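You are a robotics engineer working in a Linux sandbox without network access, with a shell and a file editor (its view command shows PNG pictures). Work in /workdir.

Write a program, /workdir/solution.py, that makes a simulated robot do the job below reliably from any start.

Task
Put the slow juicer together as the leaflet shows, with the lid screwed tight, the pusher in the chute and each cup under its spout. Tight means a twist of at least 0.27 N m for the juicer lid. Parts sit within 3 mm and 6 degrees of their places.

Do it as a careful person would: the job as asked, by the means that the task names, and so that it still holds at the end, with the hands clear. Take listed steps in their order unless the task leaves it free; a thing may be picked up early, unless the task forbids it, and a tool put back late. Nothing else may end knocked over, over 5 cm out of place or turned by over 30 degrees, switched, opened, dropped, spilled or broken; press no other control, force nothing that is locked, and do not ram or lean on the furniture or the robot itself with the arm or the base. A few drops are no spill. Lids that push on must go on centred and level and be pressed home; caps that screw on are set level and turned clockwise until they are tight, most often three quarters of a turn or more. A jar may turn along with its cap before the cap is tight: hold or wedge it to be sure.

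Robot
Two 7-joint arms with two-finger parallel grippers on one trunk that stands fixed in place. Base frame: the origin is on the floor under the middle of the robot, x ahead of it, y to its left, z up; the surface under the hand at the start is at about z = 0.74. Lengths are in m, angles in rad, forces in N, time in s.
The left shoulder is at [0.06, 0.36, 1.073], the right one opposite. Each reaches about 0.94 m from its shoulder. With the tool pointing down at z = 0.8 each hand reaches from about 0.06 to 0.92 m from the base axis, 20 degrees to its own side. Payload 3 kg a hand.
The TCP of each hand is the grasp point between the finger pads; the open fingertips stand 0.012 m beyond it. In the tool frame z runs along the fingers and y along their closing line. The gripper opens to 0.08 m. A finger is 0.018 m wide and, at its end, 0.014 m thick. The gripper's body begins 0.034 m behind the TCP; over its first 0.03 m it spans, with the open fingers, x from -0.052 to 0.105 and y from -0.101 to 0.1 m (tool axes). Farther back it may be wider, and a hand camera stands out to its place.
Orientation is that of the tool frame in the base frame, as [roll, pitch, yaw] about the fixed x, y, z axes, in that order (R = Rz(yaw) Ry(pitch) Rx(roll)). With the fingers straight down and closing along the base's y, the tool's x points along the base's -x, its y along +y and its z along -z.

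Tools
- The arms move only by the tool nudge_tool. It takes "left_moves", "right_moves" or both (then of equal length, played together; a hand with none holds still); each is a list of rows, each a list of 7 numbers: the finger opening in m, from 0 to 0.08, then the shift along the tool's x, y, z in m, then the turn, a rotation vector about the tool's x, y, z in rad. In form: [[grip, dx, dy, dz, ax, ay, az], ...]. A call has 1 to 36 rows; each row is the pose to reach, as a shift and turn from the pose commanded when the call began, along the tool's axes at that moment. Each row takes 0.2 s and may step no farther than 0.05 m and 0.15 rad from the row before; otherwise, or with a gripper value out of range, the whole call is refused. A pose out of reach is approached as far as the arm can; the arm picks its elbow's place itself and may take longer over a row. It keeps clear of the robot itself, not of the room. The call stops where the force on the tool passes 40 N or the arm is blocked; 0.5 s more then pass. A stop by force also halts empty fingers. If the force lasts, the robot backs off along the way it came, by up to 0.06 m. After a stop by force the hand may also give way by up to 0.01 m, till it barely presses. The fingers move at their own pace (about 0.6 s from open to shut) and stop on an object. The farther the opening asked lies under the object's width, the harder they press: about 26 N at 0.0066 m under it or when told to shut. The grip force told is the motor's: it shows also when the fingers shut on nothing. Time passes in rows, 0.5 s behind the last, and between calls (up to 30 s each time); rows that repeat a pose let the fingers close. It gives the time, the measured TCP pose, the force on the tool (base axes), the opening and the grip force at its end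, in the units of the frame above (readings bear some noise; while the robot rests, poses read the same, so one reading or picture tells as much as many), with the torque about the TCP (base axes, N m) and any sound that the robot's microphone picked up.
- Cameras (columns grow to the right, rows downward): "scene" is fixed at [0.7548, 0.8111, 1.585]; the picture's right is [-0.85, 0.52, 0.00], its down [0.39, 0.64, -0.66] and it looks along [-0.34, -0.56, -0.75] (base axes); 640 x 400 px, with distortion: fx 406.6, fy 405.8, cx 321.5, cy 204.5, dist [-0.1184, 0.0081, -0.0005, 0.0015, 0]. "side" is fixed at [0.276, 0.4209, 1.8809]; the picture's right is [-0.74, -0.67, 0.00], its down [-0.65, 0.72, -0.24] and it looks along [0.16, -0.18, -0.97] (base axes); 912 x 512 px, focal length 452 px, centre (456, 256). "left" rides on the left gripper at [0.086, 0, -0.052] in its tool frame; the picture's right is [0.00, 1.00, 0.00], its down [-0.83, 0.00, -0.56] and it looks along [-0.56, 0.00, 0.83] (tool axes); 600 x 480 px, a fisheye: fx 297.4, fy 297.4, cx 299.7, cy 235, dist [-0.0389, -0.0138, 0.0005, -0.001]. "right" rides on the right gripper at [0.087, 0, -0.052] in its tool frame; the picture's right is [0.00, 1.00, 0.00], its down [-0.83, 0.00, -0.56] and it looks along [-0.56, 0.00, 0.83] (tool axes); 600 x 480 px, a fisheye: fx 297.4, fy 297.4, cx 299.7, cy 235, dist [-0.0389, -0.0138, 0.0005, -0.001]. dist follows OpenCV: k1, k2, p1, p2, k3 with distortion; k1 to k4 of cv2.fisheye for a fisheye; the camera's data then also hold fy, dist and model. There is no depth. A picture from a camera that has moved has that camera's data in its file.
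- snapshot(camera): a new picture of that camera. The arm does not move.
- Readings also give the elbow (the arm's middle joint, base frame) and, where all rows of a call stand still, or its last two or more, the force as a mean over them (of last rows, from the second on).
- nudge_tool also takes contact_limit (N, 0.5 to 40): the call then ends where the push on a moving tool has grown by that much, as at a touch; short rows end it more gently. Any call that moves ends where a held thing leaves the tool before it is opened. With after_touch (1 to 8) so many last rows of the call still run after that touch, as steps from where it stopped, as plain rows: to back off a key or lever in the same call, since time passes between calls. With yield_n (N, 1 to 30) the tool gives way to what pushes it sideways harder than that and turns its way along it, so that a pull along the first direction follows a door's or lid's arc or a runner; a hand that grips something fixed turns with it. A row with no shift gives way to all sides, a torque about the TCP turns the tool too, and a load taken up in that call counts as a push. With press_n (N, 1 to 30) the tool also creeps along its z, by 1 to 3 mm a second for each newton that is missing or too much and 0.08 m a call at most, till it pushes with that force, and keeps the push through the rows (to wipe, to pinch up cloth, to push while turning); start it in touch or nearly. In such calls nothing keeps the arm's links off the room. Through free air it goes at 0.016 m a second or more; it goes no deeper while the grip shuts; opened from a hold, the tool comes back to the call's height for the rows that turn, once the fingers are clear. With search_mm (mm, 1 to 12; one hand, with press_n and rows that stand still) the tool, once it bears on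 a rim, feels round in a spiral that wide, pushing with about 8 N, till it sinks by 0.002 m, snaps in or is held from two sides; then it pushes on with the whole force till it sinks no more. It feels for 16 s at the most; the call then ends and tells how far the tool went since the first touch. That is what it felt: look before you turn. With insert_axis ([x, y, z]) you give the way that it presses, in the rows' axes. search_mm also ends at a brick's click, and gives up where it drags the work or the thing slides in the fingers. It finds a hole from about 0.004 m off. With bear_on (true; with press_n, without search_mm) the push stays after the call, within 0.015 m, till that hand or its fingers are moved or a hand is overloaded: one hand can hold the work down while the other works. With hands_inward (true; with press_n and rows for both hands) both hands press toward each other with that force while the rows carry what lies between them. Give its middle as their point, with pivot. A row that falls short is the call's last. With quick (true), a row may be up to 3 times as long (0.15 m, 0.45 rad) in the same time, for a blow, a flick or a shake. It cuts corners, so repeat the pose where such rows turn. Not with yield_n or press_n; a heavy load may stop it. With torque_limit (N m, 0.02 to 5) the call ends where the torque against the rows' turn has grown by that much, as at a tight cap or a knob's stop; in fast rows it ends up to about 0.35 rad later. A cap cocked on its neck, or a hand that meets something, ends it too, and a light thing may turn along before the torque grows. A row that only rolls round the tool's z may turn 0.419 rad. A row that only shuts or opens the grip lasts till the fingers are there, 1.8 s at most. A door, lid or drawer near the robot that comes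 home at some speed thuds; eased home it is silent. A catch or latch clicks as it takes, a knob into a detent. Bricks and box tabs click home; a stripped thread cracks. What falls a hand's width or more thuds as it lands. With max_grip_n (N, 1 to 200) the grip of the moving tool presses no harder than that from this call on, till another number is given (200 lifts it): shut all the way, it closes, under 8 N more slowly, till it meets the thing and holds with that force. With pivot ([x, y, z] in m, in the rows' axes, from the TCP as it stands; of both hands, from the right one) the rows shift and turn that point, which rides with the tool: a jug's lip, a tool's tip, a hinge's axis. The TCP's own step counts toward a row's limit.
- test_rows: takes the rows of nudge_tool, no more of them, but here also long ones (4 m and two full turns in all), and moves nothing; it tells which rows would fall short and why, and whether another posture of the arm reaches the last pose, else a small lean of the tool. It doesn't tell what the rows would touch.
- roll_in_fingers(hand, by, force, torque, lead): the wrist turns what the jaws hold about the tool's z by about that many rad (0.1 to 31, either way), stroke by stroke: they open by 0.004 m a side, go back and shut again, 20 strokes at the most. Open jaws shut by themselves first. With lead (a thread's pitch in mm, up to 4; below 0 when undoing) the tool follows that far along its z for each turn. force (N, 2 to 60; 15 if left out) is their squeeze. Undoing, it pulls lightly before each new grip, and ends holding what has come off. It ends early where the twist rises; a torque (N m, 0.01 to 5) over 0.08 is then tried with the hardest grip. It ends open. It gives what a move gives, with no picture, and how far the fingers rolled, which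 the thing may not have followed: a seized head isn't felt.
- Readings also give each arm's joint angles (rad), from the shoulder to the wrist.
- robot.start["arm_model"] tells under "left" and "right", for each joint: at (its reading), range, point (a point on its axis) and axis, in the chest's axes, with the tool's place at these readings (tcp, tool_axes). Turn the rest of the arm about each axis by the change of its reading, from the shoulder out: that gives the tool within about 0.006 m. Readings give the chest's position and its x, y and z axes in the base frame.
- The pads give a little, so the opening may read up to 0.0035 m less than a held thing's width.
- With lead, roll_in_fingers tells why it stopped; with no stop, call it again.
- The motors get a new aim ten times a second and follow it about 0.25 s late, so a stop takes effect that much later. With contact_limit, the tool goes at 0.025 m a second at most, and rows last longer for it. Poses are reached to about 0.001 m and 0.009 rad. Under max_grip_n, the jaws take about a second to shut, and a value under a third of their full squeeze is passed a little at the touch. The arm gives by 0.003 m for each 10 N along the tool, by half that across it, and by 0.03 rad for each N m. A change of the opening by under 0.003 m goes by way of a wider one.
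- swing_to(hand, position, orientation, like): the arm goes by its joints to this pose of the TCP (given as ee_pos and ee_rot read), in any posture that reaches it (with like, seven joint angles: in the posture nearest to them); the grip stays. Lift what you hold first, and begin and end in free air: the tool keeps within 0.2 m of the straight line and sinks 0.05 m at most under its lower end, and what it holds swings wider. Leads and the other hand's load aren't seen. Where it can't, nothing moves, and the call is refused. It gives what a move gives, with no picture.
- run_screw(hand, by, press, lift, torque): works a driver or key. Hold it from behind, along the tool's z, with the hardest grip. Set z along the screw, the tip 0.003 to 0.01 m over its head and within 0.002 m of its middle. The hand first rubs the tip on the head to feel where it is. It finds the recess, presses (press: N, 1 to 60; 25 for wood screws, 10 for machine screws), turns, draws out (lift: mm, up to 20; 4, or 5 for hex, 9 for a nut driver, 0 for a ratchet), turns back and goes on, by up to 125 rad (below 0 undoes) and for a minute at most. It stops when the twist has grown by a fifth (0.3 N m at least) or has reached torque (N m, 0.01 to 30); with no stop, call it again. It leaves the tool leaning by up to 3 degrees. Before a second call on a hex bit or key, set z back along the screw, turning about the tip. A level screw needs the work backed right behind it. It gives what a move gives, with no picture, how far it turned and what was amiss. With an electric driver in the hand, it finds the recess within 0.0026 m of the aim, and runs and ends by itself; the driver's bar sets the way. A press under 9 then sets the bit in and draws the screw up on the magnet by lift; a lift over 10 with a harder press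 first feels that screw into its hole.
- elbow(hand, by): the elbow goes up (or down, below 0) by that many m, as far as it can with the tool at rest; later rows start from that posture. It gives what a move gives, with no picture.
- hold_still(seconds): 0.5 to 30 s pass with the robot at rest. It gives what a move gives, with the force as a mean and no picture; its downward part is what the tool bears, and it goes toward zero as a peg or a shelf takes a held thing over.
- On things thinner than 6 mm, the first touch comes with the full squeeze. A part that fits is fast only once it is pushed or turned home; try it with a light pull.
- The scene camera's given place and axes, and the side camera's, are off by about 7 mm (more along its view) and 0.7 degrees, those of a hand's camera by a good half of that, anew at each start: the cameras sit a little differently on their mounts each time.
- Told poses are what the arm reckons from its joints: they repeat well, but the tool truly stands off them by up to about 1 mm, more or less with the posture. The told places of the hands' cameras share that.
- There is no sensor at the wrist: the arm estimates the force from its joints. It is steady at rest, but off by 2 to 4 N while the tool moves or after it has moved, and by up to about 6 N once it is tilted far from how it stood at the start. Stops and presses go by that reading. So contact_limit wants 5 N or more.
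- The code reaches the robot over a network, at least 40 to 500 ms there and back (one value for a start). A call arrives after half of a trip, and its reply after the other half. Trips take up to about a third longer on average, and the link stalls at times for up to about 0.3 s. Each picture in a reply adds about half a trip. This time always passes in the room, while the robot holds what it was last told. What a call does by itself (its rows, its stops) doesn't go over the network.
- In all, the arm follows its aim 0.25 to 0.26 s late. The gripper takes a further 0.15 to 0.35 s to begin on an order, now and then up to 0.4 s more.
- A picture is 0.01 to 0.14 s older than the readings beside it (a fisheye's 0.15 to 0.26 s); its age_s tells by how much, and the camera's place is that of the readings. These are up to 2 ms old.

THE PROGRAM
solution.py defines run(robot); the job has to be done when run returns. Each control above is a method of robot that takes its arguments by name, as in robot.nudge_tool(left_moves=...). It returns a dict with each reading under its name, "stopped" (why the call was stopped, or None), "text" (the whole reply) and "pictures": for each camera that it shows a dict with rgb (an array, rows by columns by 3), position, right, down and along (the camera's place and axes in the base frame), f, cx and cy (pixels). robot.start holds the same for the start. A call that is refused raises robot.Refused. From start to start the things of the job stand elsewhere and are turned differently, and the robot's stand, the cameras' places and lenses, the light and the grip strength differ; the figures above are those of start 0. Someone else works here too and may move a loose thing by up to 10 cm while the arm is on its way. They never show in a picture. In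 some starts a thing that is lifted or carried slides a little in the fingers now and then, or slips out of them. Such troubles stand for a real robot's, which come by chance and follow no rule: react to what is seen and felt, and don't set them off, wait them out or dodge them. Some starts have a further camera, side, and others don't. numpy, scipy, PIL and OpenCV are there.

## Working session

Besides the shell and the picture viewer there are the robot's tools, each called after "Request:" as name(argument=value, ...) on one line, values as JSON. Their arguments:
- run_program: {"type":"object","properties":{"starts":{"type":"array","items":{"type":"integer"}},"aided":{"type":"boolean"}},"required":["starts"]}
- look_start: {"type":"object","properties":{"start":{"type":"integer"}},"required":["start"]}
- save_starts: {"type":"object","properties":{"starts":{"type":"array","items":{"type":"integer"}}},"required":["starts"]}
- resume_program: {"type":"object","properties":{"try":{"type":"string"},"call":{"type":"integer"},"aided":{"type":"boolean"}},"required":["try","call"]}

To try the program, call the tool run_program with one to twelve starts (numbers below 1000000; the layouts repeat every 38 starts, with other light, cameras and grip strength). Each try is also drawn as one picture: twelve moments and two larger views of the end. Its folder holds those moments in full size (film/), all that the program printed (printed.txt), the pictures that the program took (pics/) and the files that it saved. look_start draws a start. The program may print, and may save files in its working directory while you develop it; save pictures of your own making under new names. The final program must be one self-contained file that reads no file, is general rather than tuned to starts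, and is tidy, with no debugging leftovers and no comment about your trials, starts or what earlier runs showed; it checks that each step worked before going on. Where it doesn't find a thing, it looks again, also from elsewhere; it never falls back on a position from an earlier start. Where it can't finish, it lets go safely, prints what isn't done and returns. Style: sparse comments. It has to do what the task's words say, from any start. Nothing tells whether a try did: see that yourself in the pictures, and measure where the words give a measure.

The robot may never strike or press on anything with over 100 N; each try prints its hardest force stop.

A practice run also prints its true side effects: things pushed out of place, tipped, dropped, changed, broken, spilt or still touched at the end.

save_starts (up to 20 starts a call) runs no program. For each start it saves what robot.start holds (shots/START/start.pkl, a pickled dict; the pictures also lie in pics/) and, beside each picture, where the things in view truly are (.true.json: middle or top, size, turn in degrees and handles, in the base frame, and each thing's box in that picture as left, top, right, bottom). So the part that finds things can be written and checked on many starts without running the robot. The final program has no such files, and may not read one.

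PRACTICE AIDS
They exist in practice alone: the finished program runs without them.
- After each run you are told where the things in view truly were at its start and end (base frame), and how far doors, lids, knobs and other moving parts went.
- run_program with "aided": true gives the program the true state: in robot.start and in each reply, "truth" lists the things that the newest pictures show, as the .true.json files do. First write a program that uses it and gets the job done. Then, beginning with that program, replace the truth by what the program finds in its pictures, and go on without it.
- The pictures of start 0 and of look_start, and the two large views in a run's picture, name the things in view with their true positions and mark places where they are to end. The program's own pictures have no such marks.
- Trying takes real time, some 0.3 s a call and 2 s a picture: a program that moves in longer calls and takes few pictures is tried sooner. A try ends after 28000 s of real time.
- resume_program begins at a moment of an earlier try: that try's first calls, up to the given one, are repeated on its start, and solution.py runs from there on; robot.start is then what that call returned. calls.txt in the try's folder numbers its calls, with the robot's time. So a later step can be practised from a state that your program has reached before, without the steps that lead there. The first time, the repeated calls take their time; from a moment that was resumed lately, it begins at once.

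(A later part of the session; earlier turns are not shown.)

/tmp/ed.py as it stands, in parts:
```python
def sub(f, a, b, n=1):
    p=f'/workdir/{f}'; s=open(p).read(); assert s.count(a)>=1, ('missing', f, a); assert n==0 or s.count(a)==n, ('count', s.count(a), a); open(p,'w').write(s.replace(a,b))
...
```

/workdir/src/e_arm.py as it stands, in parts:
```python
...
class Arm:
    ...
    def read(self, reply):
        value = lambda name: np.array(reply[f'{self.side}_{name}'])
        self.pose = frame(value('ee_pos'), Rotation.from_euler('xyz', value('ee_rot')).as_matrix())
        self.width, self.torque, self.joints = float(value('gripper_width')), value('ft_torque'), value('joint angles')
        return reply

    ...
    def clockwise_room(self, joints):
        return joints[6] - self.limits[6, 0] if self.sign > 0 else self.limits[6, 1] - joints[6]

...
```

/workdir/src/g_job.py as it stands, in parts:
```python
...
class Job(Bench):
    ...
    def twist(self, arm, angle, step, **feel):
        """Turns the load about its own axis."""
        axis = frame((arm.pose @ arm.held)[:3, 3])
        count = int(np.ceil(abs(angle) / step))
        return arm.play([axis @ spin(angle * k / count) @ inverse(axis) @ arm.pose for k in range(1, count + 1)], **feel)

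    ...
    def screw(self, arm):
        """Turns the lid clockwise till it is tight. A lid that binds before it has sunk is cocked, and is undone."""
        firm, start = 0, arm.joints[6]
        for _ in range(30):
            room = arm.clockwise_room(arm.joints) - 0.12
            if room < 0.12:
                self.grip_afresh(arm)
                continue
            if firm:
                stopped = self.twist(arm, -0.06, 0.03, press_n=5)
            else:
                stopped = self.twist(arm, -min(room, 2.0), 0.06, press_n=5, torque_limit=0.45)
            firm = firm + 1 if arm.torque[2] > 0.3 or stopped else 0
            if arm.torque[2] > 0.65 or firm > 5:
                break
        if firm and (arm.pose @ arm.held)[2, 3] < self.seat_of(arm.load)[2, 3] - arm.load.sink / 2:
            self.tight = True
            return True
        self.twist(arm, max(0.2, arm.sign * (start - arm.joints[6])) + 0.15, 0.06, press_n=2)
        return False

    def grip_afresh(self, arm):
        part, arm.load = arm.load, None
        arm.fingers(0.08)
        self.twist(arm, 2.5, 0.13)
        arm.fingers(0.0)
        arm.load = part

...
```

```bash
cd /workdir && cat dev/debug.py dev/build.py dev/lg.sh; ls runs | tail -30
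```

```text
# ================= debugging harness (development only)
import pickle, time, base64, traceback, zlib
np.set_printoptions(suppress=True, linewidth=200, precision=3)
TN = {'base': 'slow juicer base', 'bowl': 'juicer bowl', 'cage': 'wiper cage', 'sieve': 'sieve basket', 'seal': 'shaft seal', 'lid': 'juicer lid'}
class D:
    n = RESUME_CALL; clock = 0.0; depth = 0; truth = {}; events = []; job = None; log = None; states = {}; pic = 0; sup = 0; last = None; calls = []; scores = []
def say(*a):
    print('%3d %5.0f' % (D.n, D.clock), '  ' * D.depth, *a, file=D.log, flush=True)
def mm(v): return np.round(np.array(v) * 1000, 1)
def ps(T): return 'p%s t%.1f y%.0f' % (mm(T[:3, 3] - [0, 0, TABLE]), np.degrees(tilt_of(T)), np.degrees(yaw_of(T)))
def tl(T): return 'p%s lean%.0f y%.0f' % (np.round(mm(T[:3, 3] - [0, 0, TABLE])), 180 - np.degrees(tilt_of(T)), np.degrees(yaw_of(T @ frame(R=DOWN))))
def err(part, pose=None):
    pose = part.pose if pose is None else pose
    if pose is None: return 'None'
    t = D.truth.get(TN.get(part.name, part.name)); s = ps(pose)
    if t: s += ' | err%s true t%s y%s' % (np.round(mm(part.centre(pose) - t['centre'])), t['tilt'], t['yaw'])
    return s
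class Spy:
    def __init__(s, robot): s._r = robot; s.start = robot.start; s.Refused = robot.Refused
    def __getattr__(s, name):
        f = getattr(s._r, name)
        def call(**k):
            D.n += 1
            try: r = f(**k)
            except s._r.Refused as e:
                say('REFUSED', name, e); raise
            D.clock = r.get('clock', D.clock); D.last = r
            if name == 'snapshot':
                D.pic = D.n
                D.truth = {t['name']: t for t in (r.get('truth') or [])}
            if name != 'snapshot':
                D.calls.append((D.n, name, k, {a: b for a, b in r.items() if a not in ('pictures', 'truth', 'text')}))
            side = k.get('hand') or ('left' if 'left_moves' in k else 'right')
            feel = {a: b for a, b in k.items() if not a.endswith('moves')}
            if name != 'snapshot' and name != 'test_rows' and (r.get('stopped') or (feel and name != 'swing_to' and feel != {'contact_limit': 10})):
                extra = [l for l in r['text'].split('\n') if 'sound' in l or 'heard' in l]
                say('.', name if name != 'nudge_tool' else '', feel if name == 'nudge_tool' else np.round(np.array(r[side + '_joint angles']) - k.get('like', 0), 2), 'z%.1f' % ((r[side + '_ee_pos'][2] - TABLE) * 1000), 'F', r[side + '_ft_force'], 'T', r[side + '_ft_torque'], 'w', r[side + '_gripper_width'], (r.get('stopped') or '').replace('the force on the tool changed by as much as was asked', 'CONTACT').split(';')[0][:110], *extra)
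            elif name == 'nudge_tool':
                extra = [l for l in r['text'].split('\n') if 'sound' in l or 'heard' in l or 'short' in l]
                if extra: say('.', *extra)
            return r
        return call
def trace(cls, name, after=None, before=None):
    f = getattr(cls, name)
    def g(*a, **k):
        if before: before(*a, **k)
        D.depth += bool(before)
        try: r = f(*a, **k)
        except Trouble as t:
            if not hasattr(t, 'told'): say('TROUBLE in', name, t, 'sup %.2f' % D.sup); t.told = 1
            raise
        finally: D.depth -= bool(before)
        if after: after(r, *a, **k)
        return r
    setattr(cls, name, g)
def event(kind, view, part, pose):
    D.events.append(dict(kind=kind, pic=view.pic, side=view.side, tool=view.tool, opening=view.opening, mount=inverse(view.told) @ view.pose, name=part.name, pose=pose))
    pickle.dump(D.events, open('events.pkl', 'wb'))
def state(job):
    return dict(poses={p.name: p.pose for p in job.named.values()}, seated=[p.name for p in job.seated], boards=[b.pose for b in job.boards], leaflets=[b.pose for b in job.leaflets],
                arms=[dict(camera=a.camera, mount=a.mount, grip=a.grip, parked=a.parked) for a in job.arms])
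def on_assemble(job, part):
    if getattr(D, 'part', None) is not part:
        say('=====', part.name); D.states[part.name] = (D.n, state(job)); pickle.dump(D.states, open('states.pkl', 'wb'))
    D.part = part
def on_look(view, arm, *a):
    view.pic, view.side = D.pic, arm.side
def on_bearings(r, job):
    for p in job.named.values(): say(p.name, err(p))
    for b in job.boards + job.leaflets: say('sheet', ps(b.pose))
    for a in job.arms: say('mount', mm(a.mount[:3, 3]), mm(turn_of(a.mount[:3, :3])))
def on_inspect(views, job, part):
    say('seen', part.name, err(part), 'merit', [round(float(merit(part, part.pose, [v])), 2) for v in views])
    for v in views: event('inspect', v, part, part.pose)
def on_plan(plan, job, part, pose, *a, **k):
    D.plans -= 1
    if D.plans == 0: say('plan', None if plan is None else ('%.1f' % plan.cost, plan.pick.arm.side, tl(pose @ plan.pick.grip), 'seat' if plan.seats else 'RELAY ' + ps(plan.goal), tl(plan.goal @ plan.pick.grip)))
def pre_plan(*a, **k): D.plans += 1
D.plans = 0
_support = support
def support(*a):
    D.sup = _support(*a); return D.sup
def on_take(plan, job, part, *a, **k):
    D.grip = plan.pick.grip; arm = plan.pick.arm
    say('took', part.name, ps(part.pose), 'pre %.2f' % D.sup, 'w %.1f' % (arm.width * 1000), 'q', np.round(arm.joints, 2))
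def follow(shape, expected, others, view, margin, freedom, axes=np.eye(3)):
    poses = [fit(shape, expected, [view], (3, 2, 1.5, 1, 1), freedom, axes)]
    poses += [fit(shape, pose, [view], (10, 8, 6, 4, 3, 2, 1.5, 1, 1), freedom, axes) for pose in [expected] + others]
    scores = np.array([support(shape, pose, [view]) for pose in poses])
    best = scores.argmax() if scores.max() > scores[0] + margin else 0
    D.scores = 's0 %.2f max %.2f k%d' % (scores[0], scores.max(), best)
    return scores[best], poses[best]
def on_gauge(view, job, arm, nested=False):
    part = arm.load; pose = arm.pose @ arm.held; d = arm.held @ D.grip
    say('gaugeN' if nested else 'gauge', err(part, pose), 'slid', mm(apply(arm.held, D.grip[:3, 3])), mm(turn_of(d[:3, :3])).round(), D.scores, 'w %.1f' % (arm.width * 1000))
    event('gauge', view, part, pose)
def on_target(T, job, part, view):
    say('target', mm(T[:2, 3]), 'base', mm(job.base.pose[:2, 3]))
def on_sits(r, job, arm):
    part = D.part
    say('sits', r, err(part), 'off seat', mm(part.pose[:3, 3] - job.seat_of(part)[:3, 3]), D.scores)
    event('sits', D.view, part, part.pose)
def keep_view(view, arm, *a): on_look(view, arm); D.view = view
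trace(Arm, 'look', keep_view)
trace(Job, 'attempt', None, on_assemble)
trace(Job, 'get_bearings', on_bearings)
trace(Job, 'find_base', lambda r, job: say('base', err(job.base)))
trace(Job, 'inspect', on_inspect)
trace(Job, 'refresh', lambda r, job, part, views: say('refresh', part.name, r, err(part)))
trace(Job, 'plan', on_plan, pre_plan)
trace(Job, 'take', on_take)
trace(Job, 'gauge', on_gauge)
trace(Job, 'target', on_target)
trace(Job, 'release', on_sits)
trace(Job, 'press_home', lambda r, job, arm, tool: say('pressed', r, 'proud %.1f' % ((arm.pose[2, 3] - tool[2, 3]) * 1000)))
for _n in ('carry', 'put_down', 'insert', 'recover', 'make_room', 'screw', 'find_key', 'grip_afresh'):
    if hasattr(Job, _n): trace(Job, _n, None, (lambda *a, _n=_n, **k: say(_n)) if _n in ('put_down', 'make_room', 'grip_afresh') else None)
if RESUME_STATE:
    def restore(job):
        s = pickle.loads(zlib.decompress(base64.b64decode(RESUME_STATE)))
        for n, T in s['poses'].items(): job.named[n].pose = T
        job.seated = [job.named[n] for n in s['seated']]
        job.boards = [Thing(BOARD_SHAPE, T) for T in s['boards']]; job.leaflets = [Thing(LEAFLET_SHAPE, T) for T in s['leaflets']]
        for a, d in zip(job.arms, s['arms']): a.__dict__.update(d)
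    Job.get_bearings = restore
if DROPS:
    _play = Arm.play; rng = np.random.default_rng(); dropped = set()
    def play(arm, poses, **feel):
        part = arm.load
        if part is not None and len(poses) > 7 and not feel and part.name not in dropped and (DROPS == ['all'] or part.name.split()[0] in DROPS):
            z = np.array([(T @ arm.held)[2, 3] - TABLE for T in poses]); ks = np.flatnonzero(z > 0.07)
            if len(ks):
                dropped.add(part.name); k = min(int(rng.choice(ks)), 33); rows = []
                for i, pose in enumerate(poses[:k + 2]):
                    step = inverse(arm.pose) @ pose
                    rows.append([arm.grip if i < k - 1 else min(0.08, arm.width + 0.008), *step[:3, 3].tolist(), *turn_of(step[:3, :3]).tolist()])
                rows += [rows[-1]] * 2
                if np.linalg.norm(rows[-1][4:]) < 3:
                    say('DROP', part.name, ps(poses[k] @ arm.held))
                    arm.read(arm.robot.nudge_tool(**{arm.side + '_moves': rows[:36]}))
                    return _play(arm, [raised(arm.pose, 0.02), raised(arm.pose, 0.03)] + [raised(arm.pose, 0.03)] * 4)
        return _play(arm, poses, **feel)
    Arm.play = play
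    _attempt = Job.attempt; fails = Counter()
    def go_on(job, part):
        fails[part.name] += 1
        if fails[part.name] > 8 or part.pose is None and fails[part.name] > 1:
            say('GIVEN UP', part.name)
            if part.name in ('bowl', 'cage', 'lid'): raise KeyboardInterrupt
            job.recover(); job.parts.remove(part); return False
        if _attempt(job, part): fails[part.name] = 0; return True
    Job.attempt = go_on
_run = run
def run(robot):
    D.log = open('log.txt', 'w'); t0 = time.time()
    spy = Spy(robot)
    if START:
        s0 = pickle.loads(zlib.decompress(base64.b64decode(START))); spy.start = {**s0, **spy.start, 'pictures': s0['pictures']}
    try: _run(spy)
    except KeyboardInterrupt: pass
    except Exception:
        say(traceback.format_exc()); raise
    pickle.dump(D.calls, open('calls.pkl', 'wb'))
    say('END real %.0f cpu %.0f' % (time.time() - t0, time.process_time()))
"""build.py [final] | [resume RUN PART] [stop PART]"""
import sys, glob, pickle, base64, zlib
a=sys.argv[1:]
s=''.join(open(f).read() for f in sorted(glob.glob('/workdir/src/*.py')))
if 'final' not in a:
    n,state,start=0,'',''
    if 'resume' in a:
        run,part=a[a.index('resume')+1:][:2]
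        n,st=pickle.load(open(f'/workdir/runs/{run}/states.pkl','rb'))[part]
        state=base64.b64encode(zlib.compress(pickle.dumps(st))).decode()
        s0=pickle.load(open(f'/workdir/shots/{int(run.split("start")[1])%38}/start.pkl','rb'))
        start=base64.b64encode(zlib.compress(pickle.dumps({**{k:s0[k] for k in ('arm_model','chest position','chest axes')},'pictures':{c:{k:s0['pictures'][c][k] for k in ('position','right','down','along')} for c in ('left','right')}}))).decode()
        print('resume',run,'call',n)
    stop=a[a.index('stop')+1] if 'stop' in a else ''
    s+=f'\nDROPS = {a[a.index("drop")+1].split(",") if "drop" in a else []!r}\n'
    s+=f'\nRESUME_CALL, RESUME_STATE, START, STOP_AFTER = {n}, {state!r}, {start!r}, {stop!r}\n'+open('/workdir/dev/debug.py').read()
open('/workdir/solution.py','w').write(s); compile(s,'s','exec'); print(len(s.split('\n')),'lines')
#!/bin/bash
# lg.sh RUN FROM N
sed -n "/$2/,\$p" /workdir/runs/$1/log.txt | grep -v "target\|pressed True\|gauge\|'press_n\|contact_limit': [68]\|  seen\| took" | sed 's/t0.0 //g; s/  */ /g' | cut -c1-170 | head -${3:-30}
015_start7
016_start11
017_start10
017_start13
017_start2
017_start7
018_start0
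018_start1
018_start10
018_start11
018_start12
018_start13
018_start16
018_start18
018_start3
018_start4
018_start6
018_start9
019_start18
019_start38
019_start40
019_start41
019_start42
019_start43
019_start45
019_start46
019_start48
019_start50
019_start52
019_start53
```

```bash
cd /workdir && cat dev/calls.py; for r in 40 46; do echo == $r; d=$(ls -d runs/*_start$r | tail -1); echo $d; grep -n "twist\|screw\|afresh" $d/log.txt | tail -30 | cut -c1-220; done
```

```text
"""calls.py RUN from to"""
from util import *
run=sys.argv[1]; a,b=map(int,sys.argv[2:4])
for n,name,k,r in pickle.load(open(f'/workdir/runs/{run}/calls.pkl','rb')):
    if a<=n<=b:
        s=k.get('hand') or ('left' if 'left_moves' in k else 'right'); rows=k.get(s+'_moves',[])
        T=frame(r[s+'_ee_pos'],Rotation.from_euler('xyz',r[s+'_ee_rot']).as_matrix())
        print(n,name[:5],s[0],len(rows),np.round(rows[-1],3)[1:] if rows else np.round(k.get('like',k.get('by',0)),2),'p',np.round((T[:3,3]-[0,0,TABLE])*1000),'lean%.0f y%.0f'%(180-np.degrees(tilt_of(T)),np.degrees(yaw_of(T@frame(R=DOWN)))),'q',np.round(r[s+'_joint angles'],2),'el',np.round(r[s+'_elbow'],2),(r.get('stopped') or '')[:30])
== 40
runs/019_start40
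== 46
runs/019_start46
140:302   527    grip_afresh
```

```bash
cd /workdir && for r in 40 46 50 52 41; do echo == $r; sed -n '/===== lid/,/===== pusher/p' runs/019_start$r/log.txt | grep "press_n\|gaugeN\|afresh\|sits\|pressed" | sed 's/  */ /g' | cut -c1-190; done
```

```text
== 40
311 539 gaugeN p[614.4 -99.9 152. ] t1.0 y163 | err[-0. 0. 1.] true t0 y91.0 slid [ 1.1 1. -1.1] [ 4. -9. -15.] s0 0.61 max 0.61 k0 w 45.0
312 547 . {'press_n': 5, 'torque_limit': 0.45} z242.8 F [-1.4, 0.8, 2.8] T [0.02, -0.12, -0.01] w 0.045 
313 555 . {'press_n': 5, 'torque_limit': 0.45} z240.9 F [0.0, 1.3, 4.8] T [-0.07, -0.04, -0.03] w 0.0447 
314 558 . {'press_n': 5, 'torque_limit': 0.45} z240.3 F [-0.1, 2.5, 1.0] T [-0.06, 0.12, -0.09] w 0.0447 stopped in row 11 (right hand): the torque grew by the amount asked
315 560 . {'press_n': 5} z240.3 F [0.3, 0.0, 5.0] T [0.04, 0.22, 0.47] w 0.0447 
316 560 . {'press_n': 5} z240.2 F [-0.1, 0.0, 3.4] T [0.03, 0.03, 0.5] w 0.045 
317 562 . {'press_n': 5} z240.1 F [0.5, -0.4, 3.2] T [0.03, -0.04, 0.52] w 0.045 
318 562 . {'press_n': 5} z240.1 F [-1.2, 1.7, 4.2] T [0.01, -0.1, 0.43] w 0.045 
319 564 . {'press_n': 5} z240.0 F [-1.2, 0.2, 3.8] T [0.03, -0.12, 0.46] w 0.0447 
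319 564 pressed True proud -4.3
322 568 sits True p[ 614. -100.7 146.4] t0.3 y-118 | err[-1. 0. -1.] true t0 y-179.0 off seat [-0.7 -1.6 -5. ] s0 0.63 max 0.63 k0
== 46
293 500 gaugeN p[565.9 -49.2 151.3] t0.0 y162 | err[ 1. -0. 0.] true t0 y64.0 slid [-0.8 0.3 0.2] [ -4. -10. -7.] s0 0.53 max 0.53 k0 w 45.0
294 508 . {'press_n': 5, 'torque_limit': 0.45} z243.6 F [1.9, 3.3, 5.0] T [-0.06, -0.1, 0.06] w 0.045 
295 516 . {'press_n': 5, 'torque_limit': 0.45} z242.4 F [3.6, 1.6, 4.0] T [0.16, 0.06, 0.0] w 0.045 
296 520 . {'press_n': 5, 'torque_limit': 0.45} z241.7 F [0.5, 0.0, 0.1] T [0.06, 0.06, 0.06] w 0.045 stopped in row 14 (right hand): the torque grew by the amount asked
297 522 . {'press_n': 5} z241.3 F [2.2, -2.5, 4.4] T [-0.18, 0.1, 0.56] w 0.045 
298 522 . {'press_n': 5} z241.2 F [1.1, -2.2, 2.8] T [-0.15, -0.12, 0.53] w 0.045 
299 523 . {'press_n': 5} z241.1 F [2.6, -3.3, 3.8] T [0.01, 0.04, 0.41] w 0.045 
300 524 . {'press_n': 5} z240.9 F [2.3, -3.2, 3.5] T [-0.06, 0.01, 0.46] w 0.0447 
301 525 . {'press_n': 5} z240.9 F [3.3, -0.3, 2.0] T [-0.26, 0.07, 0.24] w 0.0441 
302 527 . {'press_n': 5, 'torque_limit': 0.45} z241.0 F [2.6, 1.4, 6.5] T [-0.13, 0.14, 0.58] w 0.045 
302 527 grip_afresh
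306 537 . {'press_n': 5} z238.7 F [-2.2, -1.7, 5.6] T [0.2, 0.16, 0.3] w 0.0447 
307 538 . {'press_n': 5, 'torque_limit': 0.45} z238.3 F [1.2, 0.3, 0.2] T [-0.06, 0.18, 0.0] w 0.0441 stopped in row 5 (right hand): the torque grew by the amount asked
308 539 . {'press_n': 5} z238.3 F [-1.9, 0.0, 5.4] T [-0.1, 0.02, 0.7] w 0.0441 
308 539 pressed True proud -7.5
311 542 sits True p[567.1 -49.4 146. ] t0.1 y-9 | err[ 2. 0. -1.] true t0 y153.0 off seat [ 0.2 -0.3 -5.4] s0 0.55 max 0.55 k0
== 50
315 533 gaugeN p[566.5 49.8 151.2] t0.0 y163 | err[ 2. -0. 0.] true t0 y-48.0 slid [-0.9 0.7 0.1] [ 2. -8. -15.] s0 0.59 max 0.60 k0 w 44.1
316 541 . {'press_n': 5, 'torque_limit': 0.45} z243.7 F [-1.3, 4.3, 3.0] T [0.05, -0.08, -0.02] w 0.0441 
317 548 . {'press_n': 5, 'torque_limit': 0.45} z241.9 F [0.6, 3.0, 3.8] T [0.17, -0.24, -0.13] w 0.0441 
318 552 . {'press_n': 5, 'torque_limit': 0.45} z240.7 F [-0.5, 1.3, 1.4] T [0.19, -0.08, -0.04] w 0.0441 stopped in row 11 (right hand): the torque grew by the amount asked
319 552 . {'press_n': 5} z240.7 F [1.0, 0.6, 1.8] T [0.22, -0.32, 0.38] w 0.0441 
320 554 . {'press_n': 5} z240.6 F [-1.0, 0.2, 3.9] T [-0.03, -0.06, 0.46] w 0.0441 
321 554 . {'press_n': 5} z240.6 F [-0.5, 0.6, 4.6] T [-0.04, -0.06, 0.42] w 0.0441 
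322 555 . {'press_n': 5} z240.4 F [-1.1, 0.4, 2.8] T [-0.03, -0.16, 0.55] w 0.0445 
323 556 . {'press_n': 5} z240.5 F [-2.3, -0.6, 4.6] T [0.22, -0.18, 0.46] w 0.0449 
323 556 pressed True proud -5.1
326 560 sits True p[566.2 48.9 146.1] t0.3 y-115 | err[ 2. -0. -1.] true t0 y40.0 off seat [-0. -1.6 -5.4] s0 0.63 max 0.63 k0
== 52
276 516 gaugeN p[663.1 -49.5 151.4] t0.0 y161 | err[-2. -0. 0.] true t0 y-165.0 slid [0.3 0.7 0.1] [-0. -3. 10.] s0 0.59 max 0.59 k0 w 44.4
277 525 . {'press_n': 5, 'torque_limit': 0.45} z243.0 F [-2.7, -1.4, 3.5] T [-0.27, 0.0, 0.24] w 0.0444 
278 533 . {'press_n': 5, 'torque_limit': 0.45} z241.1 F [-1.3, 2.7, 5.3] T [-0.01, 0.22, 0.36] w 0.0442 
279 534 . {'press_n': 5} z241.1 F [0.9, 1.9, 1.9] T [0.03, 0.17, 0.21] w 0.0442 
280 537 . {'press_n': 5, 'torque_limit': 0.45} z240.4 F [-0.4, 1.0, -1.9] T [-0.12, 0.19, 0.27] w 0.0442 stopped in row 9 (right hand): the torque grew by the amount asked
281 538 . {'press_n': 5} z240.3 F [-3.5, 0.5, 8.0] T [-0.12, 0.14, 0.43] w 0.0441 
282 539 . {'press_n': 5} z240.3 F [-2.7, 1.2, 2.3] T [-0.22, 0.24, 0.42] w 0.0435 
283 540 . {'press_n': 5} z240.3 F [-3.6, 0.1, 4.4] T [-0.23, 0.31, 0.55] w 0.0435 
284 542 . {'press_n': 5} z240.2 F [-4.2, 1.6, 3.9] T [-0.26, 0.06, 0.6] w 0.0435 
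285 543 . {'press_n': 5} z240.2 F [-3.9, 0.6, 4.9] T [-0.08, 0.02, 0.5] w 0.0435 
285 543 pressed True proud -5.3
288 547 sits True p[663.4 -49.1 146.2] t0.5 y-115 | err[-1. 1. -1.] true t0 y-75.0 off seat [ 0.6 -0.5 -5.3] s0 0.66 max 0.66 k0
== 41
322 615 gaugeN p[614.1 47.8 151.1] t0.7 y161 | err[-1. -2. -1.] true t0 y64.0 slid [-0.7 -1.3 -0.9] [ 5. -8. 14.] s0 0.60 max 0.61 k0 w 45.1
323 624 . {'press_n': 5, 'torque_limit': 0.45} z242.3 F [3.9, -1.0, 4.5] T [-0.04, 0.29, 0.08] w 0.0451 
324 631 . {'press_n': 5, 'torque_limit': 0.45} z240.6 F [0.7, -3.2, 6.7] T [-0.24, 0.26, 0.14] w 0.0451 
325 635 . {'press_n': 5, 'torque_limit': 0.45} z240.0 F [3.0, -0.4, 0.7] T [0.1, 0.18, -0.01] w 0.0451 stopped in row 12 (right hand): the torque grew by the amount asked
326 636 . {'press_n': 5} z239.9 F [1.2, -2.1, 3.2] T [0.18, 0.05, 0.63] w 0.0451 
327 637 . {'press_n': 5} z239.9 F [2.4, -2.6, 2.7] T [0.01, 0.17, 0.78] w 0.0451 
327 637 pressed True proud -4.6
330 641 sits True p[614.2 49.2 146.7] t0.1 y-111 | err[-1. -2. -0.] true t0 y153.0 off seat [ 0.3 0. -4.8] s0 0.64 max 0.64 k0
```

```bash
cd /workdir && cp -r src src_v4 && cat > /tmp/e1.py <<'EOF'
exec(open('/tmp/ed.py').read())
sub('src/g_job.py', '''        firm, start = 0, arm.joints[6]
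        for _ in range(30):
            room = arm.clockwise_room(arm.joints) - 0.12
            if room < 0.12:
                self.grip_afresh(arm)
                continue
            if firm:
                stopped = self.twist(arm, -0.06, 0.03, press_n=5)
            else:
                stopped = self.twist(arm, -min(room, 2.0), 0.06, press_n=5, torque_limit=0.45)
            firm = firm + 1 if arm.torque[2] > 0.3 or stopped else 0
            if arm.torque[2] > 0.65 or firm > 5:
                break
''', '''        firm, turned, start = 0, 0.0, arm.joints[6]
        for _ in range(40):
            room = arm.clockwise_room(arm.joints) - 0.12
            if room < 0.12:
                self.grip_afresh(arm)
                continue
            if firm:
                stopped = self.twist(arm, -0.06, 0.03, press_n=5)
            else:
                stopped = self.twist(arm, -min(room, 2.0), 0.06, press_n=5, torque_limit=0.45)
            turned += room + 0.12 - arm.clockwise_room(arm.joints)
            firm = firm + 1 if stopped or arm.torque[2] > 0.3 and (firm or turned > 2 * np.pi) else 0
            if firm > 5 or firm and arm.torque[2] > 0.7:
                break
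''')
EOF
python3 /tmp/e1.py; cat /tmp/ed.py; awk 'length>125 {print FILENAME": "FNR": "length}' src/*.py | wc -l; awk 'length>125 {print FILENAME": "FNR": "length}' src/*.py; ls runs/019_start52; python3 dev/build.py drop auger,lid,pusher,cage
```

```text
def sub(f, a, b, n=1):
    p=f'/workdir/{f}'; s=open(p).read(); assert s.count(a)>=1, ('missing', f, a); assert n==0 or s.count(a)==n, ('count', s.count(a), a); open(p,'w').write(s.replace(a,b))
def between(f, a, b, new):
    p=f'/workdir/{f}'; s=open(p).read(); i=s.index(a); j=s.index(b,i) if b else len(s); open(p,'w').write(s[:i]+new+s[j:])
30
src/c_view.py: 15: 127
src/d_parts.py: 6: 128
src/d_parts.py: 9: 129
src/d_parts.py: 15: 130
src/d_parts.py: 21: 128
src/d_parts.py: 33: 134
src/d_parts.py: 97: 131
src/d_parts.py: 133: 133
src/d_parts.py: 141: 130
src/d_parts.py: 276: 136
src/e_arm.py: 75: 128
src/e_arm.py: 90: 141
src/e_arm.py: 94: 126
src/e_arm.py: 110: 150
src/e_arm.py: 127: 129
src/e_arm.py: 138: 126
src/f_plan.py: 74: 126
src/f_plan.py: 99: 129
src/f_plan.py: 116: 126
src/f_plan.py: 175: 134
src/f_plan.py: 205: 135
src/f_plan.py: 234: 135
src/f_plan.py: 246: 130
src/f_plan.py: 258: 126
src/g_job.py: 61: 131
src/g_job.py: 83: 127
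src/g_job.py: 135: 132
src/g_job.py: 181: 136
src/g_job.py: 325: 145
src/g_job.py: 345: 135
calls.pkl
calls.txt
events.pkl
film
film.png
log.txt
pics
printed.txt
solution.py
states.pkl
1677 lines
```

Request:
run_program(starts=[39,44,47,49,51,54,55,57], aided=true)

```text
start 39: the program ran to its end; ended at 886 s after 478 calls; force stops 0; side effects: juicer lid broken; picture: runs/020_start39/film.png
truly, at the start (base frame, m): juice cup middle [0.452, -0.042, 0.779], turned -19.0 degrees; pulp cup middle [0.481, -0.248, 0.79], turned -100.0 degrees; juicer bowl middle [0.679, 0.296, 0.777], turned -47.0 degrees; shaft seal middle [0.49, -0.149, 0.745], turned 120.0 degrees; wiper cage middle [0.429, 0.359, 0.779], turned -100.0 degrees; sieve basket middle [0.393, 0.099, 0.778], turned -125.0 degrees; auger middle [0.464, -0.578, 0.768], turned 179.0 degrees; pusher middle [0.688, -0.526, 0.774], turned -4.0 degrees; juicer lid middle [0.607, -0.326, 0.804], turned 81.0 degrees; bearing block middle [0.895, 0.227, 1.419], turned -90.0 degrees; bearing block middle [0.937, 0.227, 1.419], turned -90.0 degrees; juicer lid board middle [0.593, -0.364, 0.745], turned -96.0 degrees; slow juicer base middle [0.615, -0.05, 0.808], turned -90.0 degrees; crank middle [0.951, 0.156, 1.458], turned -90.0 degrees; juicer basket board middle [0.568, 0.245, 0.745], turned -94.0 degrees; bearing block middle [0.979, 0.227, 1.419], turned -90.0 degrees
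truly, at the end (base frame, m): juice cup middle [0.616, 0.041, 0.787], turned -78.0 degrees; pulp cup middle [0.615, -0.142, 0.787], turned -17.0 degrees; juicer bowl middle [0.616, -0.05, 0.871], turned -89.0 degrees; shaft seal middle [0.616, -0.051, 0.854], turned -162.0 degrees; wiper cage middle [0.615, -0.05, 0.88], turned 0.0 degrees; sieve basket middle [0.616, -0.05, 0.887], turned -140.0 degrees; auger middle [0.615, -0.05, 0.901], turned -89.0 degrees; pusher middle [0.688, -0.526, 0.774], turned -4.0 degrees; juicer lid middle [-8.261, 0.091, -60.041], turned 45.0 degrees
cage: the cage slipped out of the fingers
auger: the auger slipped out of the fingers
lid: the lid slipped out of the fingers
lid: the lid was not found
Stopped: the lid could not be put in its place. Not done: lid, pusher

start 44: the program ran to its end; ended at 856 s after 495 calls; force stops 0; side effects: juicer auger on the floor; picture: runs/020_start44/film.png
truly, at the start (base frame, m): juice cup middle [0.492, -0.394, 0.779], turned -10.0 degrees; pulp cup middle [0.504, -0.025, 0.779], turned -63.0 degrees; juicer bowl middle [0.801, 0.42, 0.777], turned -111.0 degrees; shaft seal middle [0.847, -0.309, 0.745], turned 151.0 degrees; wiper cage middle [0.553, 0.488, 0.78], turned 41.0 degrees; sieve basket middle [0.476, 0.185, 0.778], turned 26.0 degrees; auger middle [0.714, -0.415, 0.782], turned -6.0 degrees; pusher middle [0.625, -0.423, 0.762], turned -166.0 degrees; juicer lid middle [0.645, -0.168, 0.804], turned -151.0 degrees; juicer basket board middle [0.663, 0.355, 0.745], turned -96.0 degrees; juicer lid board middle [0.636, -0.234, 0.745], turned -90.0 degrees; slow juicer base middle [0.665, 0.05, 0.808], turned -90.0 degrees
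truly, at the end (base frame, m): juice cup middle [0.664, 0.143, 0.787], turned -18.0 degrees; pulp cup middle [0.664, -0.042, 0.787], turned -9.0 degrees; juicer bowl middle [0.665, 0.05, 0.871], turned -91.0 degrees; wiper cage middle [0.665, 0.051, 0.88], turned -90.0 degrees; sieve basket middle [0.665, 0.052, 0.887], turned 19.0 degrees; auger middle [0.369, -0.469, 0.032], turned 14.0 degrees; pusher middle [0.625, -0.423, 0.762], turned -166.0 degrees; juicer lid middle [0.645, -0.168, 0.804], turned -151.0 degrees
cage: the cage slipped out of the fingers
auger: the auger slipped out of the fingers
auger: the auger was not found
Stopped: the auger could not be put in its place. Not done: auger, lid, pusher

start 47: the program ran to its end; ended at 777 s after 411 calls; force stops 0; side effects: juicer auger on the floor; picture: runs/020_start47/film.png
truly, at the start (base frame, m): juice cup middle [0.433, -0.333, 0.79], turned -157.0 degrees; pulp cup middle [0.343, -0.093, 0.779], turned 178.0 degrees; juicer bowl middle [0.612, 0.247, 0.777], turned 81.0 degrees; shaft seal middle [0.527, -0.405, 0.756], turned 89.0 degrees; wiper cage middle [0.336, 0.408, 0.782], turned 179.0 degrees; sieve basket middle [0.336, 0.088, 0.778], turned 173.0 degrees; auger middle [0.731, -0.291, 0.768], turned 78.0 degrees; pusher middle [0.591, -0.413, 0.785], turned 112.0 degrees; juicer lid middle [0.543, -0.235, 0.804], turned -77.0 degrees; juicer basket board middle [0.477, 0.315, 0.745], turned -93.0 degrees; slow juicer base middle [0.515, 0.0, 0.808], turned -90.0 degrees; juicer lid board middle [0.516, -0.299, 0.745], turned -84.0 degrees; bearing block middle [0.795, 0.277, 1.419], turned -90.0 degrees
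truly, at the end (base frame, m): juice cup middle [0.516, 0.094, 0.787], turned -108.0 degrees; pulp cup middle [0.515, -0.091, 0.787], turned 175.0 degrees; juicer bowl middle [0.515, 0.0, 0.871], turned -90.0 degrees; shaft seal middle [0.514, 0.0, 0.854], turned 34.0 degrees; wiper cage middle [0.515, 0.0, 0.88], turned 91.0 degrees; sieve basket middle [0.515, 0.0, 0.887], turned 170.0 degrees; auger middle [0.497, -0.232, 0.028], turned -160.0 degrees; pusher middle [0.591, -0.413, 0.785], turned 112.0 degrees; juicer lid middle [0.543, -0.235, 0.804], turned -77.0 degrees
cage: the cage slipped out of the fingers
auger: the auger slipped out of the fingers
auger: the auger was not found
Stopped: the auger could not be put in its place. Not done: auger, lid, pusher

start 49: the program ran to its end; ended at 646 s after 365 calls; force stops 0; side effects: none; picture: runs/020_start49/film.png
truly, at the start (base frame, m): juice cup middle [0.68, -0.13, 0.779], turned 104.0 degrees; pulp cup middle [0.453, -0.334, 0.79], turned 76.0 degrees; juicer bowl middle [0.717, 0.377, 0.777], turned 63.0 degrees; shaft seal middle [0.423, -0.027, 0.745], turned -108.0 degrees; wiper cage middle [0.549, 0.291, 0.782], turned -35.0 degrees; sieve basket middle [0.432, 0.097, 0.778], turned 32.0 degrees; auger middle [0.63, -0.468, 0.782], turned -102.0 degrees; pusher middle [0.602, -0.189, 0.785], turned 6.0 degrees; juicer lid middle [0.652, -0.319, 0.804], turned -16.0 degrees; slow juicer base middle [0.565, 0.0, 0.808], turned -90.0 degrees; juicer lid board middle [0.54, -0.292, 0.745], turned -90.0 degrees; juicer basket board middle [0.566, 0.329, 0.745], turned -85.0 degrees; slow juicer leaflet middle [0.866, 0.01, 0.873], turned -95.0 degrees; bearing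 block middle [0.845, 0.277, 1.419], turned -90.0 degrees; bearing block middle [0.887, 0.277, 1.419], turned -90.0 degrees
truly, at the end (base frame, m): juice cup middle [0.565, 0.092, 0.787], turned 28.0 degrees; pulp cup middle [0.565, -0.092, 0.787], turned 111.0 degrees; juicer bowl middle [0.565, 0.0, 0.871], turned -90.0 degrees; shaft seal middle [0.564, 0.0, 0.854], turned -58.0 degrees; wiper cage middle [0.569, -0.006, 0.917], turned -89.0 degrees; sieve basket middle [0.432, 0.097, 0.778], turned 32.0 degrees; auger middle [0.63, -0.468, 0.782], turned -102.0 degrees; pusher middle [0.602, -0.189, 0.785], turned 6.0 degrees; juicer lid middle [0.652, -0.319, 0.804], turned -16.0 degrees
cage: the cage slipped out of the fingers
cage: the cage was not found
Stopped: the cage could not be put in its place. Not done: cage, sieve, auger, lid, pusher

start 51: the program ran to its end; ended at 781 s after 369 calls; force stops 0; side effects: none; picture: runs/020_start51/film.png
truly, at the start (base frame, m): juice cup middle [0.351, -0.26, 0.79], turned 92.0 degrees; pulp cup middle [0.677, -0.374, 0.779], turned 169.0 degrees; juicer bowl middle [0.62, 0.291, 0.777], turned 38.0 degrees; shaft seal middle [0.329, -0.349, 0.754], turned 145.0 degrees; wiper cage middle [0.364, 0.323, 0.782], turned 114.0 degrees; sieve basket middle [0.37, 0.093, 0.778], turned -80.0 degrees; auger middle [0.414, -0.503, 0.793], turned -137.0 degrees; pusher middle [0.301, -0.523, 0.774], turned 144.0 degrees; juicer lid middle [0.523, -0.295, 0.804], turned -16.0 degrees; slow juicer base middle [0.515, -0.05, 0.808], turned -90.0 degrees; juicer basket board middle [0.504, 0.252, 0.745], turned -92.0 degrees; juicer lid board middle [0.482, -0.378, 0.745],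 turned -94.0 degrees
truly, at the end (base frame, m): juice cup middle [0.516, 0.041, 0.787], turned 142.0 degrees; pulp cup middle [0.515, -0.142, 0.787], turned -117.0 degrees; juicer bowl middle [0.514, -0.05, 0.871], turned -90.0 degrees; shaft seal middle [0.516, -0.05, 0.854], turned 92.0 degrees; wiper cage middle [0.55, 0.108, 0.791], turned 166.0 degrees; sieve basket middle [0.37, 0.093, 0.778], turned -80.0 degrees; auger middle [0.414, -0.503, 0.793], turned -137.0 degrees; pusher middle [0.301, -0.523, 0.774], turned 144.0 degrees; juicer lid middle [0.523, -0.295, 0.804], turned -16.0 degrees
cage: the cage slipped out of the fingers
cage: the cage was not found
Stopped: the cage could not be put in its place. Not done: cage, sieve, auger, lid, pusher

start 54: the program ran to its end; ended at 786 s after 438 calls; force stops 0; side effects: none; picture: runs/020_start54/film.png
truly, at the start (base frame, m): juice cup middle [0.314, -0.282, 0.79], turned -152.0 degrees; pulp cup middle [0.322, -0.089, 0.779], turned 32.0 degrees; juicer bowl middle [0.54, 0.387, 0.777], turned -179.0 degrees; shaft seal middle [0.426, -0.427, 0.753], turned -133.0 degrees; wiper cage middle [0.309, 0.257, 0.782], turned 27.0 degrees; sieve basket middle [0.315, 0.04, 0.778], turned 44.0 degrees; auger middle [0.328, -0.476, 0.782], turned 87.0 degrees; pusher middle [0.545, -0.373, 0.785], turned 15.0 degrees; juicer lid middle [0.528, -0.222, 0.804], turned -176.0 degrees; bearing block middle [0.745, 0.277, 1.419], turned -90.0 degrees; bearing block middle [0.787, 0.277, 1.419], turned -90.0 degrees; bearing block middle [0.829, 0.277, 1.419], turned -90.0 degrees; crank middle [0.801, 0.207, 1.458], turned -90.0 degrees; mash pan middle [0.805, 0.373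, 1.433], turned -90.0 degrees; hopper board middle [0.875, 0.295, 1.447], turned -90.0 degrees; slow juicer leaflet middle [0.734, 0.037, 0.873], turned -89.0 degrees
truly, at the end (base frame, m): juice cup middle [0.465, 0.092, 0.787], turned -121.0 degrees; pulp cup middle [0.465, -0.092, 0.787], turned 53.0 degrees; juicer bowl middle [0.465, 0.0, 0.871], turned -90.0 degrees; shaft seal middle [0.465, 0.0, 0.854], turned 50.0 degrees; wiper cage middle [0.464, -0.006, 0.918], turned -1.0 degrees; sieve basket middle [0.315, 0.04, 0.778], turned 44.0 degrees; auger middle [0.328, -0.476, 0.782], turned 87.0 degrees; pusher middle [0.545, -0.373, 0.785], turned 15.0 degrees; juicer lid middle [0.528, -0.222, 0.804], turned -176.0 degrees
cage: the cage has moved
cage: the cage slipped out of the fingers
cage: the cage was not found
Stopped: the cage could not be put in its place. Not done: cage, sieve, auger, lid, pusher

start 55: the program ran to its end; ended at 575 s after 317 calls; force stops 0; side effects: juicer wiper on the floor; picture: runs/020_start55/film.png
truly, at the start (base frame, m): juice cup middle [0.486, -0.52, 0.779], turned 18.0 degrees; pulp cup middle [0.57, -0.4, 0.79], turned 123.0 degrees; juicer bowl middle [0.596, 0.215, 0.777], turned 156.0 degrees; shaft seal middle [0.589, -0.593, 0.745], turned -89.0 degrees; wiper cage middle [0.496, 0.373, 0.782], turned 77.0 degrees; sieve basket middle [0.416, -0.063, 0.778], turned 179.0 degrees; auger middle [0.693, -0.161, 0.782], turned -167.0 degrees; pusher middle [0.372, -0.427, 0.774], turned 123.0 degrees; juicer lid middle [0.46, -0.26, 0.804], turned -83.0 degrees; slow juicer base middle [0.565, -0.05, 0.808], turned -90.0 degrees; juicer lid board middle [0.553, -0.331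, 0.745], turned -89.0 degrees; juicer basket board middle [0.568, 0.27, 0.745], turned -95.0 degrees
truly, at the end (base frame, m): juice cup middle [0.565, 0.043, 0.787], turned 62.0 degrees; pulp cup middle [0.566, -0.142, 0.787], turned 174.0 degrees; juicer bowl middle [0.565, -0.05, 0.871], turned -90.0 degrees; shaft seal middle [0.565, -0.05, 0.854], turned 117.0 degrees; wiper cage middle [0.465, 1.773, 0.031], turned -123.0 degrees; sieve basket middle [0.416, -0.063, 0.778], turned 179.0 degrees; auger middle [0.693, -0.161, 0.782], turned -167.0 degrees; pusher middle [0.372, -0.427, 0.774], turned 123.0 degrees; juicer lid middle [0.46, -0.26, 0.804], turned -83.0 degrees
cage: the cage slipped out of the fingers
cage: the cage was not found
Stopped: the cage could not be put in its place. Not done: cage, sieve, auger, lid, pusher

start 57: the program ran to its end; ended at 2044 s after 1020 calls; force stops 0; side effects: none; picture: runs/020_start57/film.png
truly, at the start (base frame, m): juice cup middle [0.339, -0.239, 0.779], turned -58.0 degrees; pulp cup middle [0.644, -0.472, 0.779], turned -48.0 degrees; juicer bowl middle [0.505, 0.17, 0.777], turned 37.0 degrees; shaft seal middle [0.345, -0.581, 0.745], turned 94.0 degrees; wiper cage middle [0.3, 0.165, 0.782], turned -78.0 degrees; sieve basket middle [0.3, -0.088, 0.778], turned 96.0 degrees; auger middle [0.42, -0.535, 0.793], turned -17.0 degrees; pusher middle [0.275, -0.47, 0.774], turned -2.0 degrees; juicer lid middle [0.583, -0.587, 0.799], turned -101.0 degrees; slow juicer base middle [0.465, -0.1, 0.808], turned -90.0 degrees; juicer lid board middle [0.459, -0.428, 0.745], turned -98.0 degrees; juicer basket board middle [0.407, 0.207, 0.745], turned -89.0 degrees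; thumb nut middle [0.755, -0.437, 1.419], turned -90.0 degrees
truly, at the end (base frame, m): juice cup middle [0.466, -0.007, 0.787], turned -51.0 degrees; pulp cup middle [0.465, -0.192, 0.787], turned 20.0 degrees; juicer bowl middle [0.465, -0.1, 0.871], turned -91.0 degrees; shaft seal middle [0.465, -0.1, 0.854], turned 103.0 degrees; wiper cage middle [0.466, -0.1, 0.88], turned -91.0 degrees; sieve basket middle [0.466, -0.1, 0.887], turned 158.0 degrees; auger middle [0.465, -0.1, 0.901], turned -91.0 degrees; pusher middle [0.465, -0.1, 0.985], turned 68.0 degrees; juicer lid middle [0.465, -0.1, 0.94], turned 168.0 degrees
cage: the cage slipped out of the fingers
auger: the auger slipped out of the fingers
lid: the lid slipped out of the fingers
lid: the lid does not show in the fingers
pusher: the pusher slipped out of the fingers
```

```bash
cd /workdir && for r in 39 44 47 49 51 54 55 57; do echo == $r; grep -A3 "DROP" runs/020_start$r/log.txt | grep "DROP\|refresh\|seen\|\. " | sed 's/  */ /g' | cut -c1-150; done
```

```text
== 39
200 338 DROP cage p[592.6 102.9 137.3] t12.7 y172
210 355 refresh cage True p[511.5 130.8 10.5] t0.0 y3 | err[ 0. -1. -0.] true t0 y3.0
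216 364 refresh cage True p[511.1 130.6 11. ] t0.0 y3 | err[ 0. -1. 0.] true t0 y3.0
289 487 DROP auger p[ 446. -210.7 75.5] t34.4 y-48
290 490 . {} z68.1 F [1.1, 0.0, 6.9] T [0.1, 0.09, -0.04] w 0.0 stopped in row 8 (right hand): the held thing left the tool
298 505 refresh auger True p[ 462.8 -471.9 22.2] t83.3 y-50 | err[-1. -0. -1.] true t83 y-166.0
362 618 DROP lid p[539.6 -95.7 233. ] t0.0 y133
363 625 . heard: crash
373 642 refresh lid False p[614.5 -50.5 172.1] t0.0 y-90 | err[ 8876. -142. 61006.] true t161 y45.0
== 44
213 341 DROP cage p[654.2 75.7 188.3] t1.3 y2
223 360 refresh cage True p[560.1 224.8 11.3] t10.9 y79 | err[0. 1. 3.] true t169 y78.0
229 368 refresh cage True p[559.9 225.2 9.1] t11.1 y79 | err[0. 1. 0.] true t169 y78.0
388 659 DROP auger p[651.5 25.3 215.4] t0.0 y52
389 667 . heard: thud
390 668 . heard: thud
== 47
198 360 DROP cage p[447.9 112.5 172. ] t1.8 y-66
199 364 . {} z103.7 F [-2.5, -2.4, 0.2] T [0.31, -0.38, -0.12] w 0.0 stopped in row 14 (left hand): the held thing left the tool
208 377 refresh cage True p[390.9 305. 11.1] t0.0 y68 | err[-1. -0. 0.] true t0 y158.0
287 530 DROP auger p[ 380.1 -170.9 182.7] t76.6 y-66
288 537 . heard: thud
296 552 refresh auger False p[ 405.9 -178.9 0. ] t0.0 y0 | err[-91. 53. 754.] true t83 y-160.0
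== 49
205 330 DROP cage p[565.8 -0.5 187.9] t0.0 y0
221 362 refresh cage True p[560.5 8. 150.4] t32.9 y95 | err[ 1. -0. -1.] true t33 y-89.0
221 362 seen cage p[560.5 8. 150.4] t32.9 y95 | err[ 1. -0. -1.] true t33 y-89.0 merit [0.49, 0.62]
== 51
235 450 DROP cage p[506.2 24.2 185.8] t0.7 y5
254 490 refresh cage False p[516. -48.9 158. ] t0.0 y-90 | err[ -34. -157. 138.] true t79 y166.0
== 54
272 468 DROP cage p[465.6 -0.4 188.1] t0.0 y0
289 500 refresh cage True p[469.3 12.4 154.5] t41.0 y2 | err[ 1. -1. -0.] true t41 y-1.0
289 500 seen cage p[469.3 12.4 154.5] t41.1 y2 | err[ 1. -1. -0.] true t41 y-1.0 merit [0.62, 0.58]
== 55
191 302 DROP cage p[499.1 19.2 185. ] t0.0 y14
193 310 . heard: thud
210 338 refresh cage False p[563.8 -50.2 158. ] t0.0 y-90 | err[ 99. -1823. 898.] true t180 y-123.0
== 57
214 376 DROP cage p[411.1 -10.3 185. ] t0.0 y151
231 410 refresh cage False p[463.7 -99.2 158.2] t0.0 y-90 | err[ 189. -120. 158.] true t180 y-162.0
282 519 refresh cage True p[273.6 20.6 0.4] t0.0 y18 | err[-1. -0. 0.] true t180 y-162.0
492 938 DROP auger p[ 417.3 -162.1 209. ] t0.1 y27
493 945 . heard: thud
502 959 refresh auger False p[463.8 -98.9 186.2] t0.0 y-90 | err[192. 248. 200.] true t83 y-76.0
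740 1423 DROP lid p[ 433.5 -231.4 209.3] t0.1 y-143
750 1449 refresh lid False p[ 438.9 -218.1 0. ] t0.0 y0 | err[ 71. 129. -1.] true t114 y169.0
829 1615 refresh lid True p[ 390.4 -304.6 74.5] t114.2 y-34 | err[-1. 0. -1.] true t114 y169.0
927 1827 DROP pusher p[ 405.7 -145. 269.2] t0.3 y60
928 1834 . heard: thud
939 1851 refresh pusher True p[ 379.9 -149.5 19.2] t87.6 y18 | err[-0. 1. -2.] true t82 y86.0
```

```bash
cd /workdir && for d in runs/0*; do if [ -f $d/log.txt ] && ! grep -q "^DROPS = \[.\+\]" $d/solution.py; then n=$(grep -c "slipped" $d/log.txt); echo -n "$(basename $d):$(grep "slipped" $d/log.txt | sed 's/.*the \(.*\) slipped.*/\1/' | tr '\n' ',') "; fi; done; echo
```

```text
005_start12: 006_start12: 007_start12: 008_start6: 009_start6: 010_start12: 011_start12: 012_start1:auger,auger, 012_start10:pulp cup, 012_start13: 012_start16: 012_start19: 012_start3: 012_start6: 012_start8: 013_start0: 013_start11: 013_start13: 013_start14: 013_start15: 013_start17: 013_start18:bowl,auger, 013_start2: 013_start4:cage, 013_start5: 013_start7: 013_start9:bowl, 014_start0:pulp cup,pusher,pusher, 014_start1: 014_start10:pulp cup, 014_start11:seal, 014_start13: 014_start18:bowl,bowl,sieve,pusher, 014_start19: 014_start5: 018_start0:pulp cup,lid, 018_start1:bowl, 018_start10:pulp cup, 018_start11: 018_start12: 018_start13: 018_start16: 018_start18:juice cup, 018_start3:cage, 018_start4: 018_start6: 018_start9: 019_start18: 019_start38: 019_start40: 019_start41: 019_start42: 019_start43: 019_start45: 019_start46: 019_start48: 019_start50:cage,pusher, 019_start52: 019_start53: 
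```

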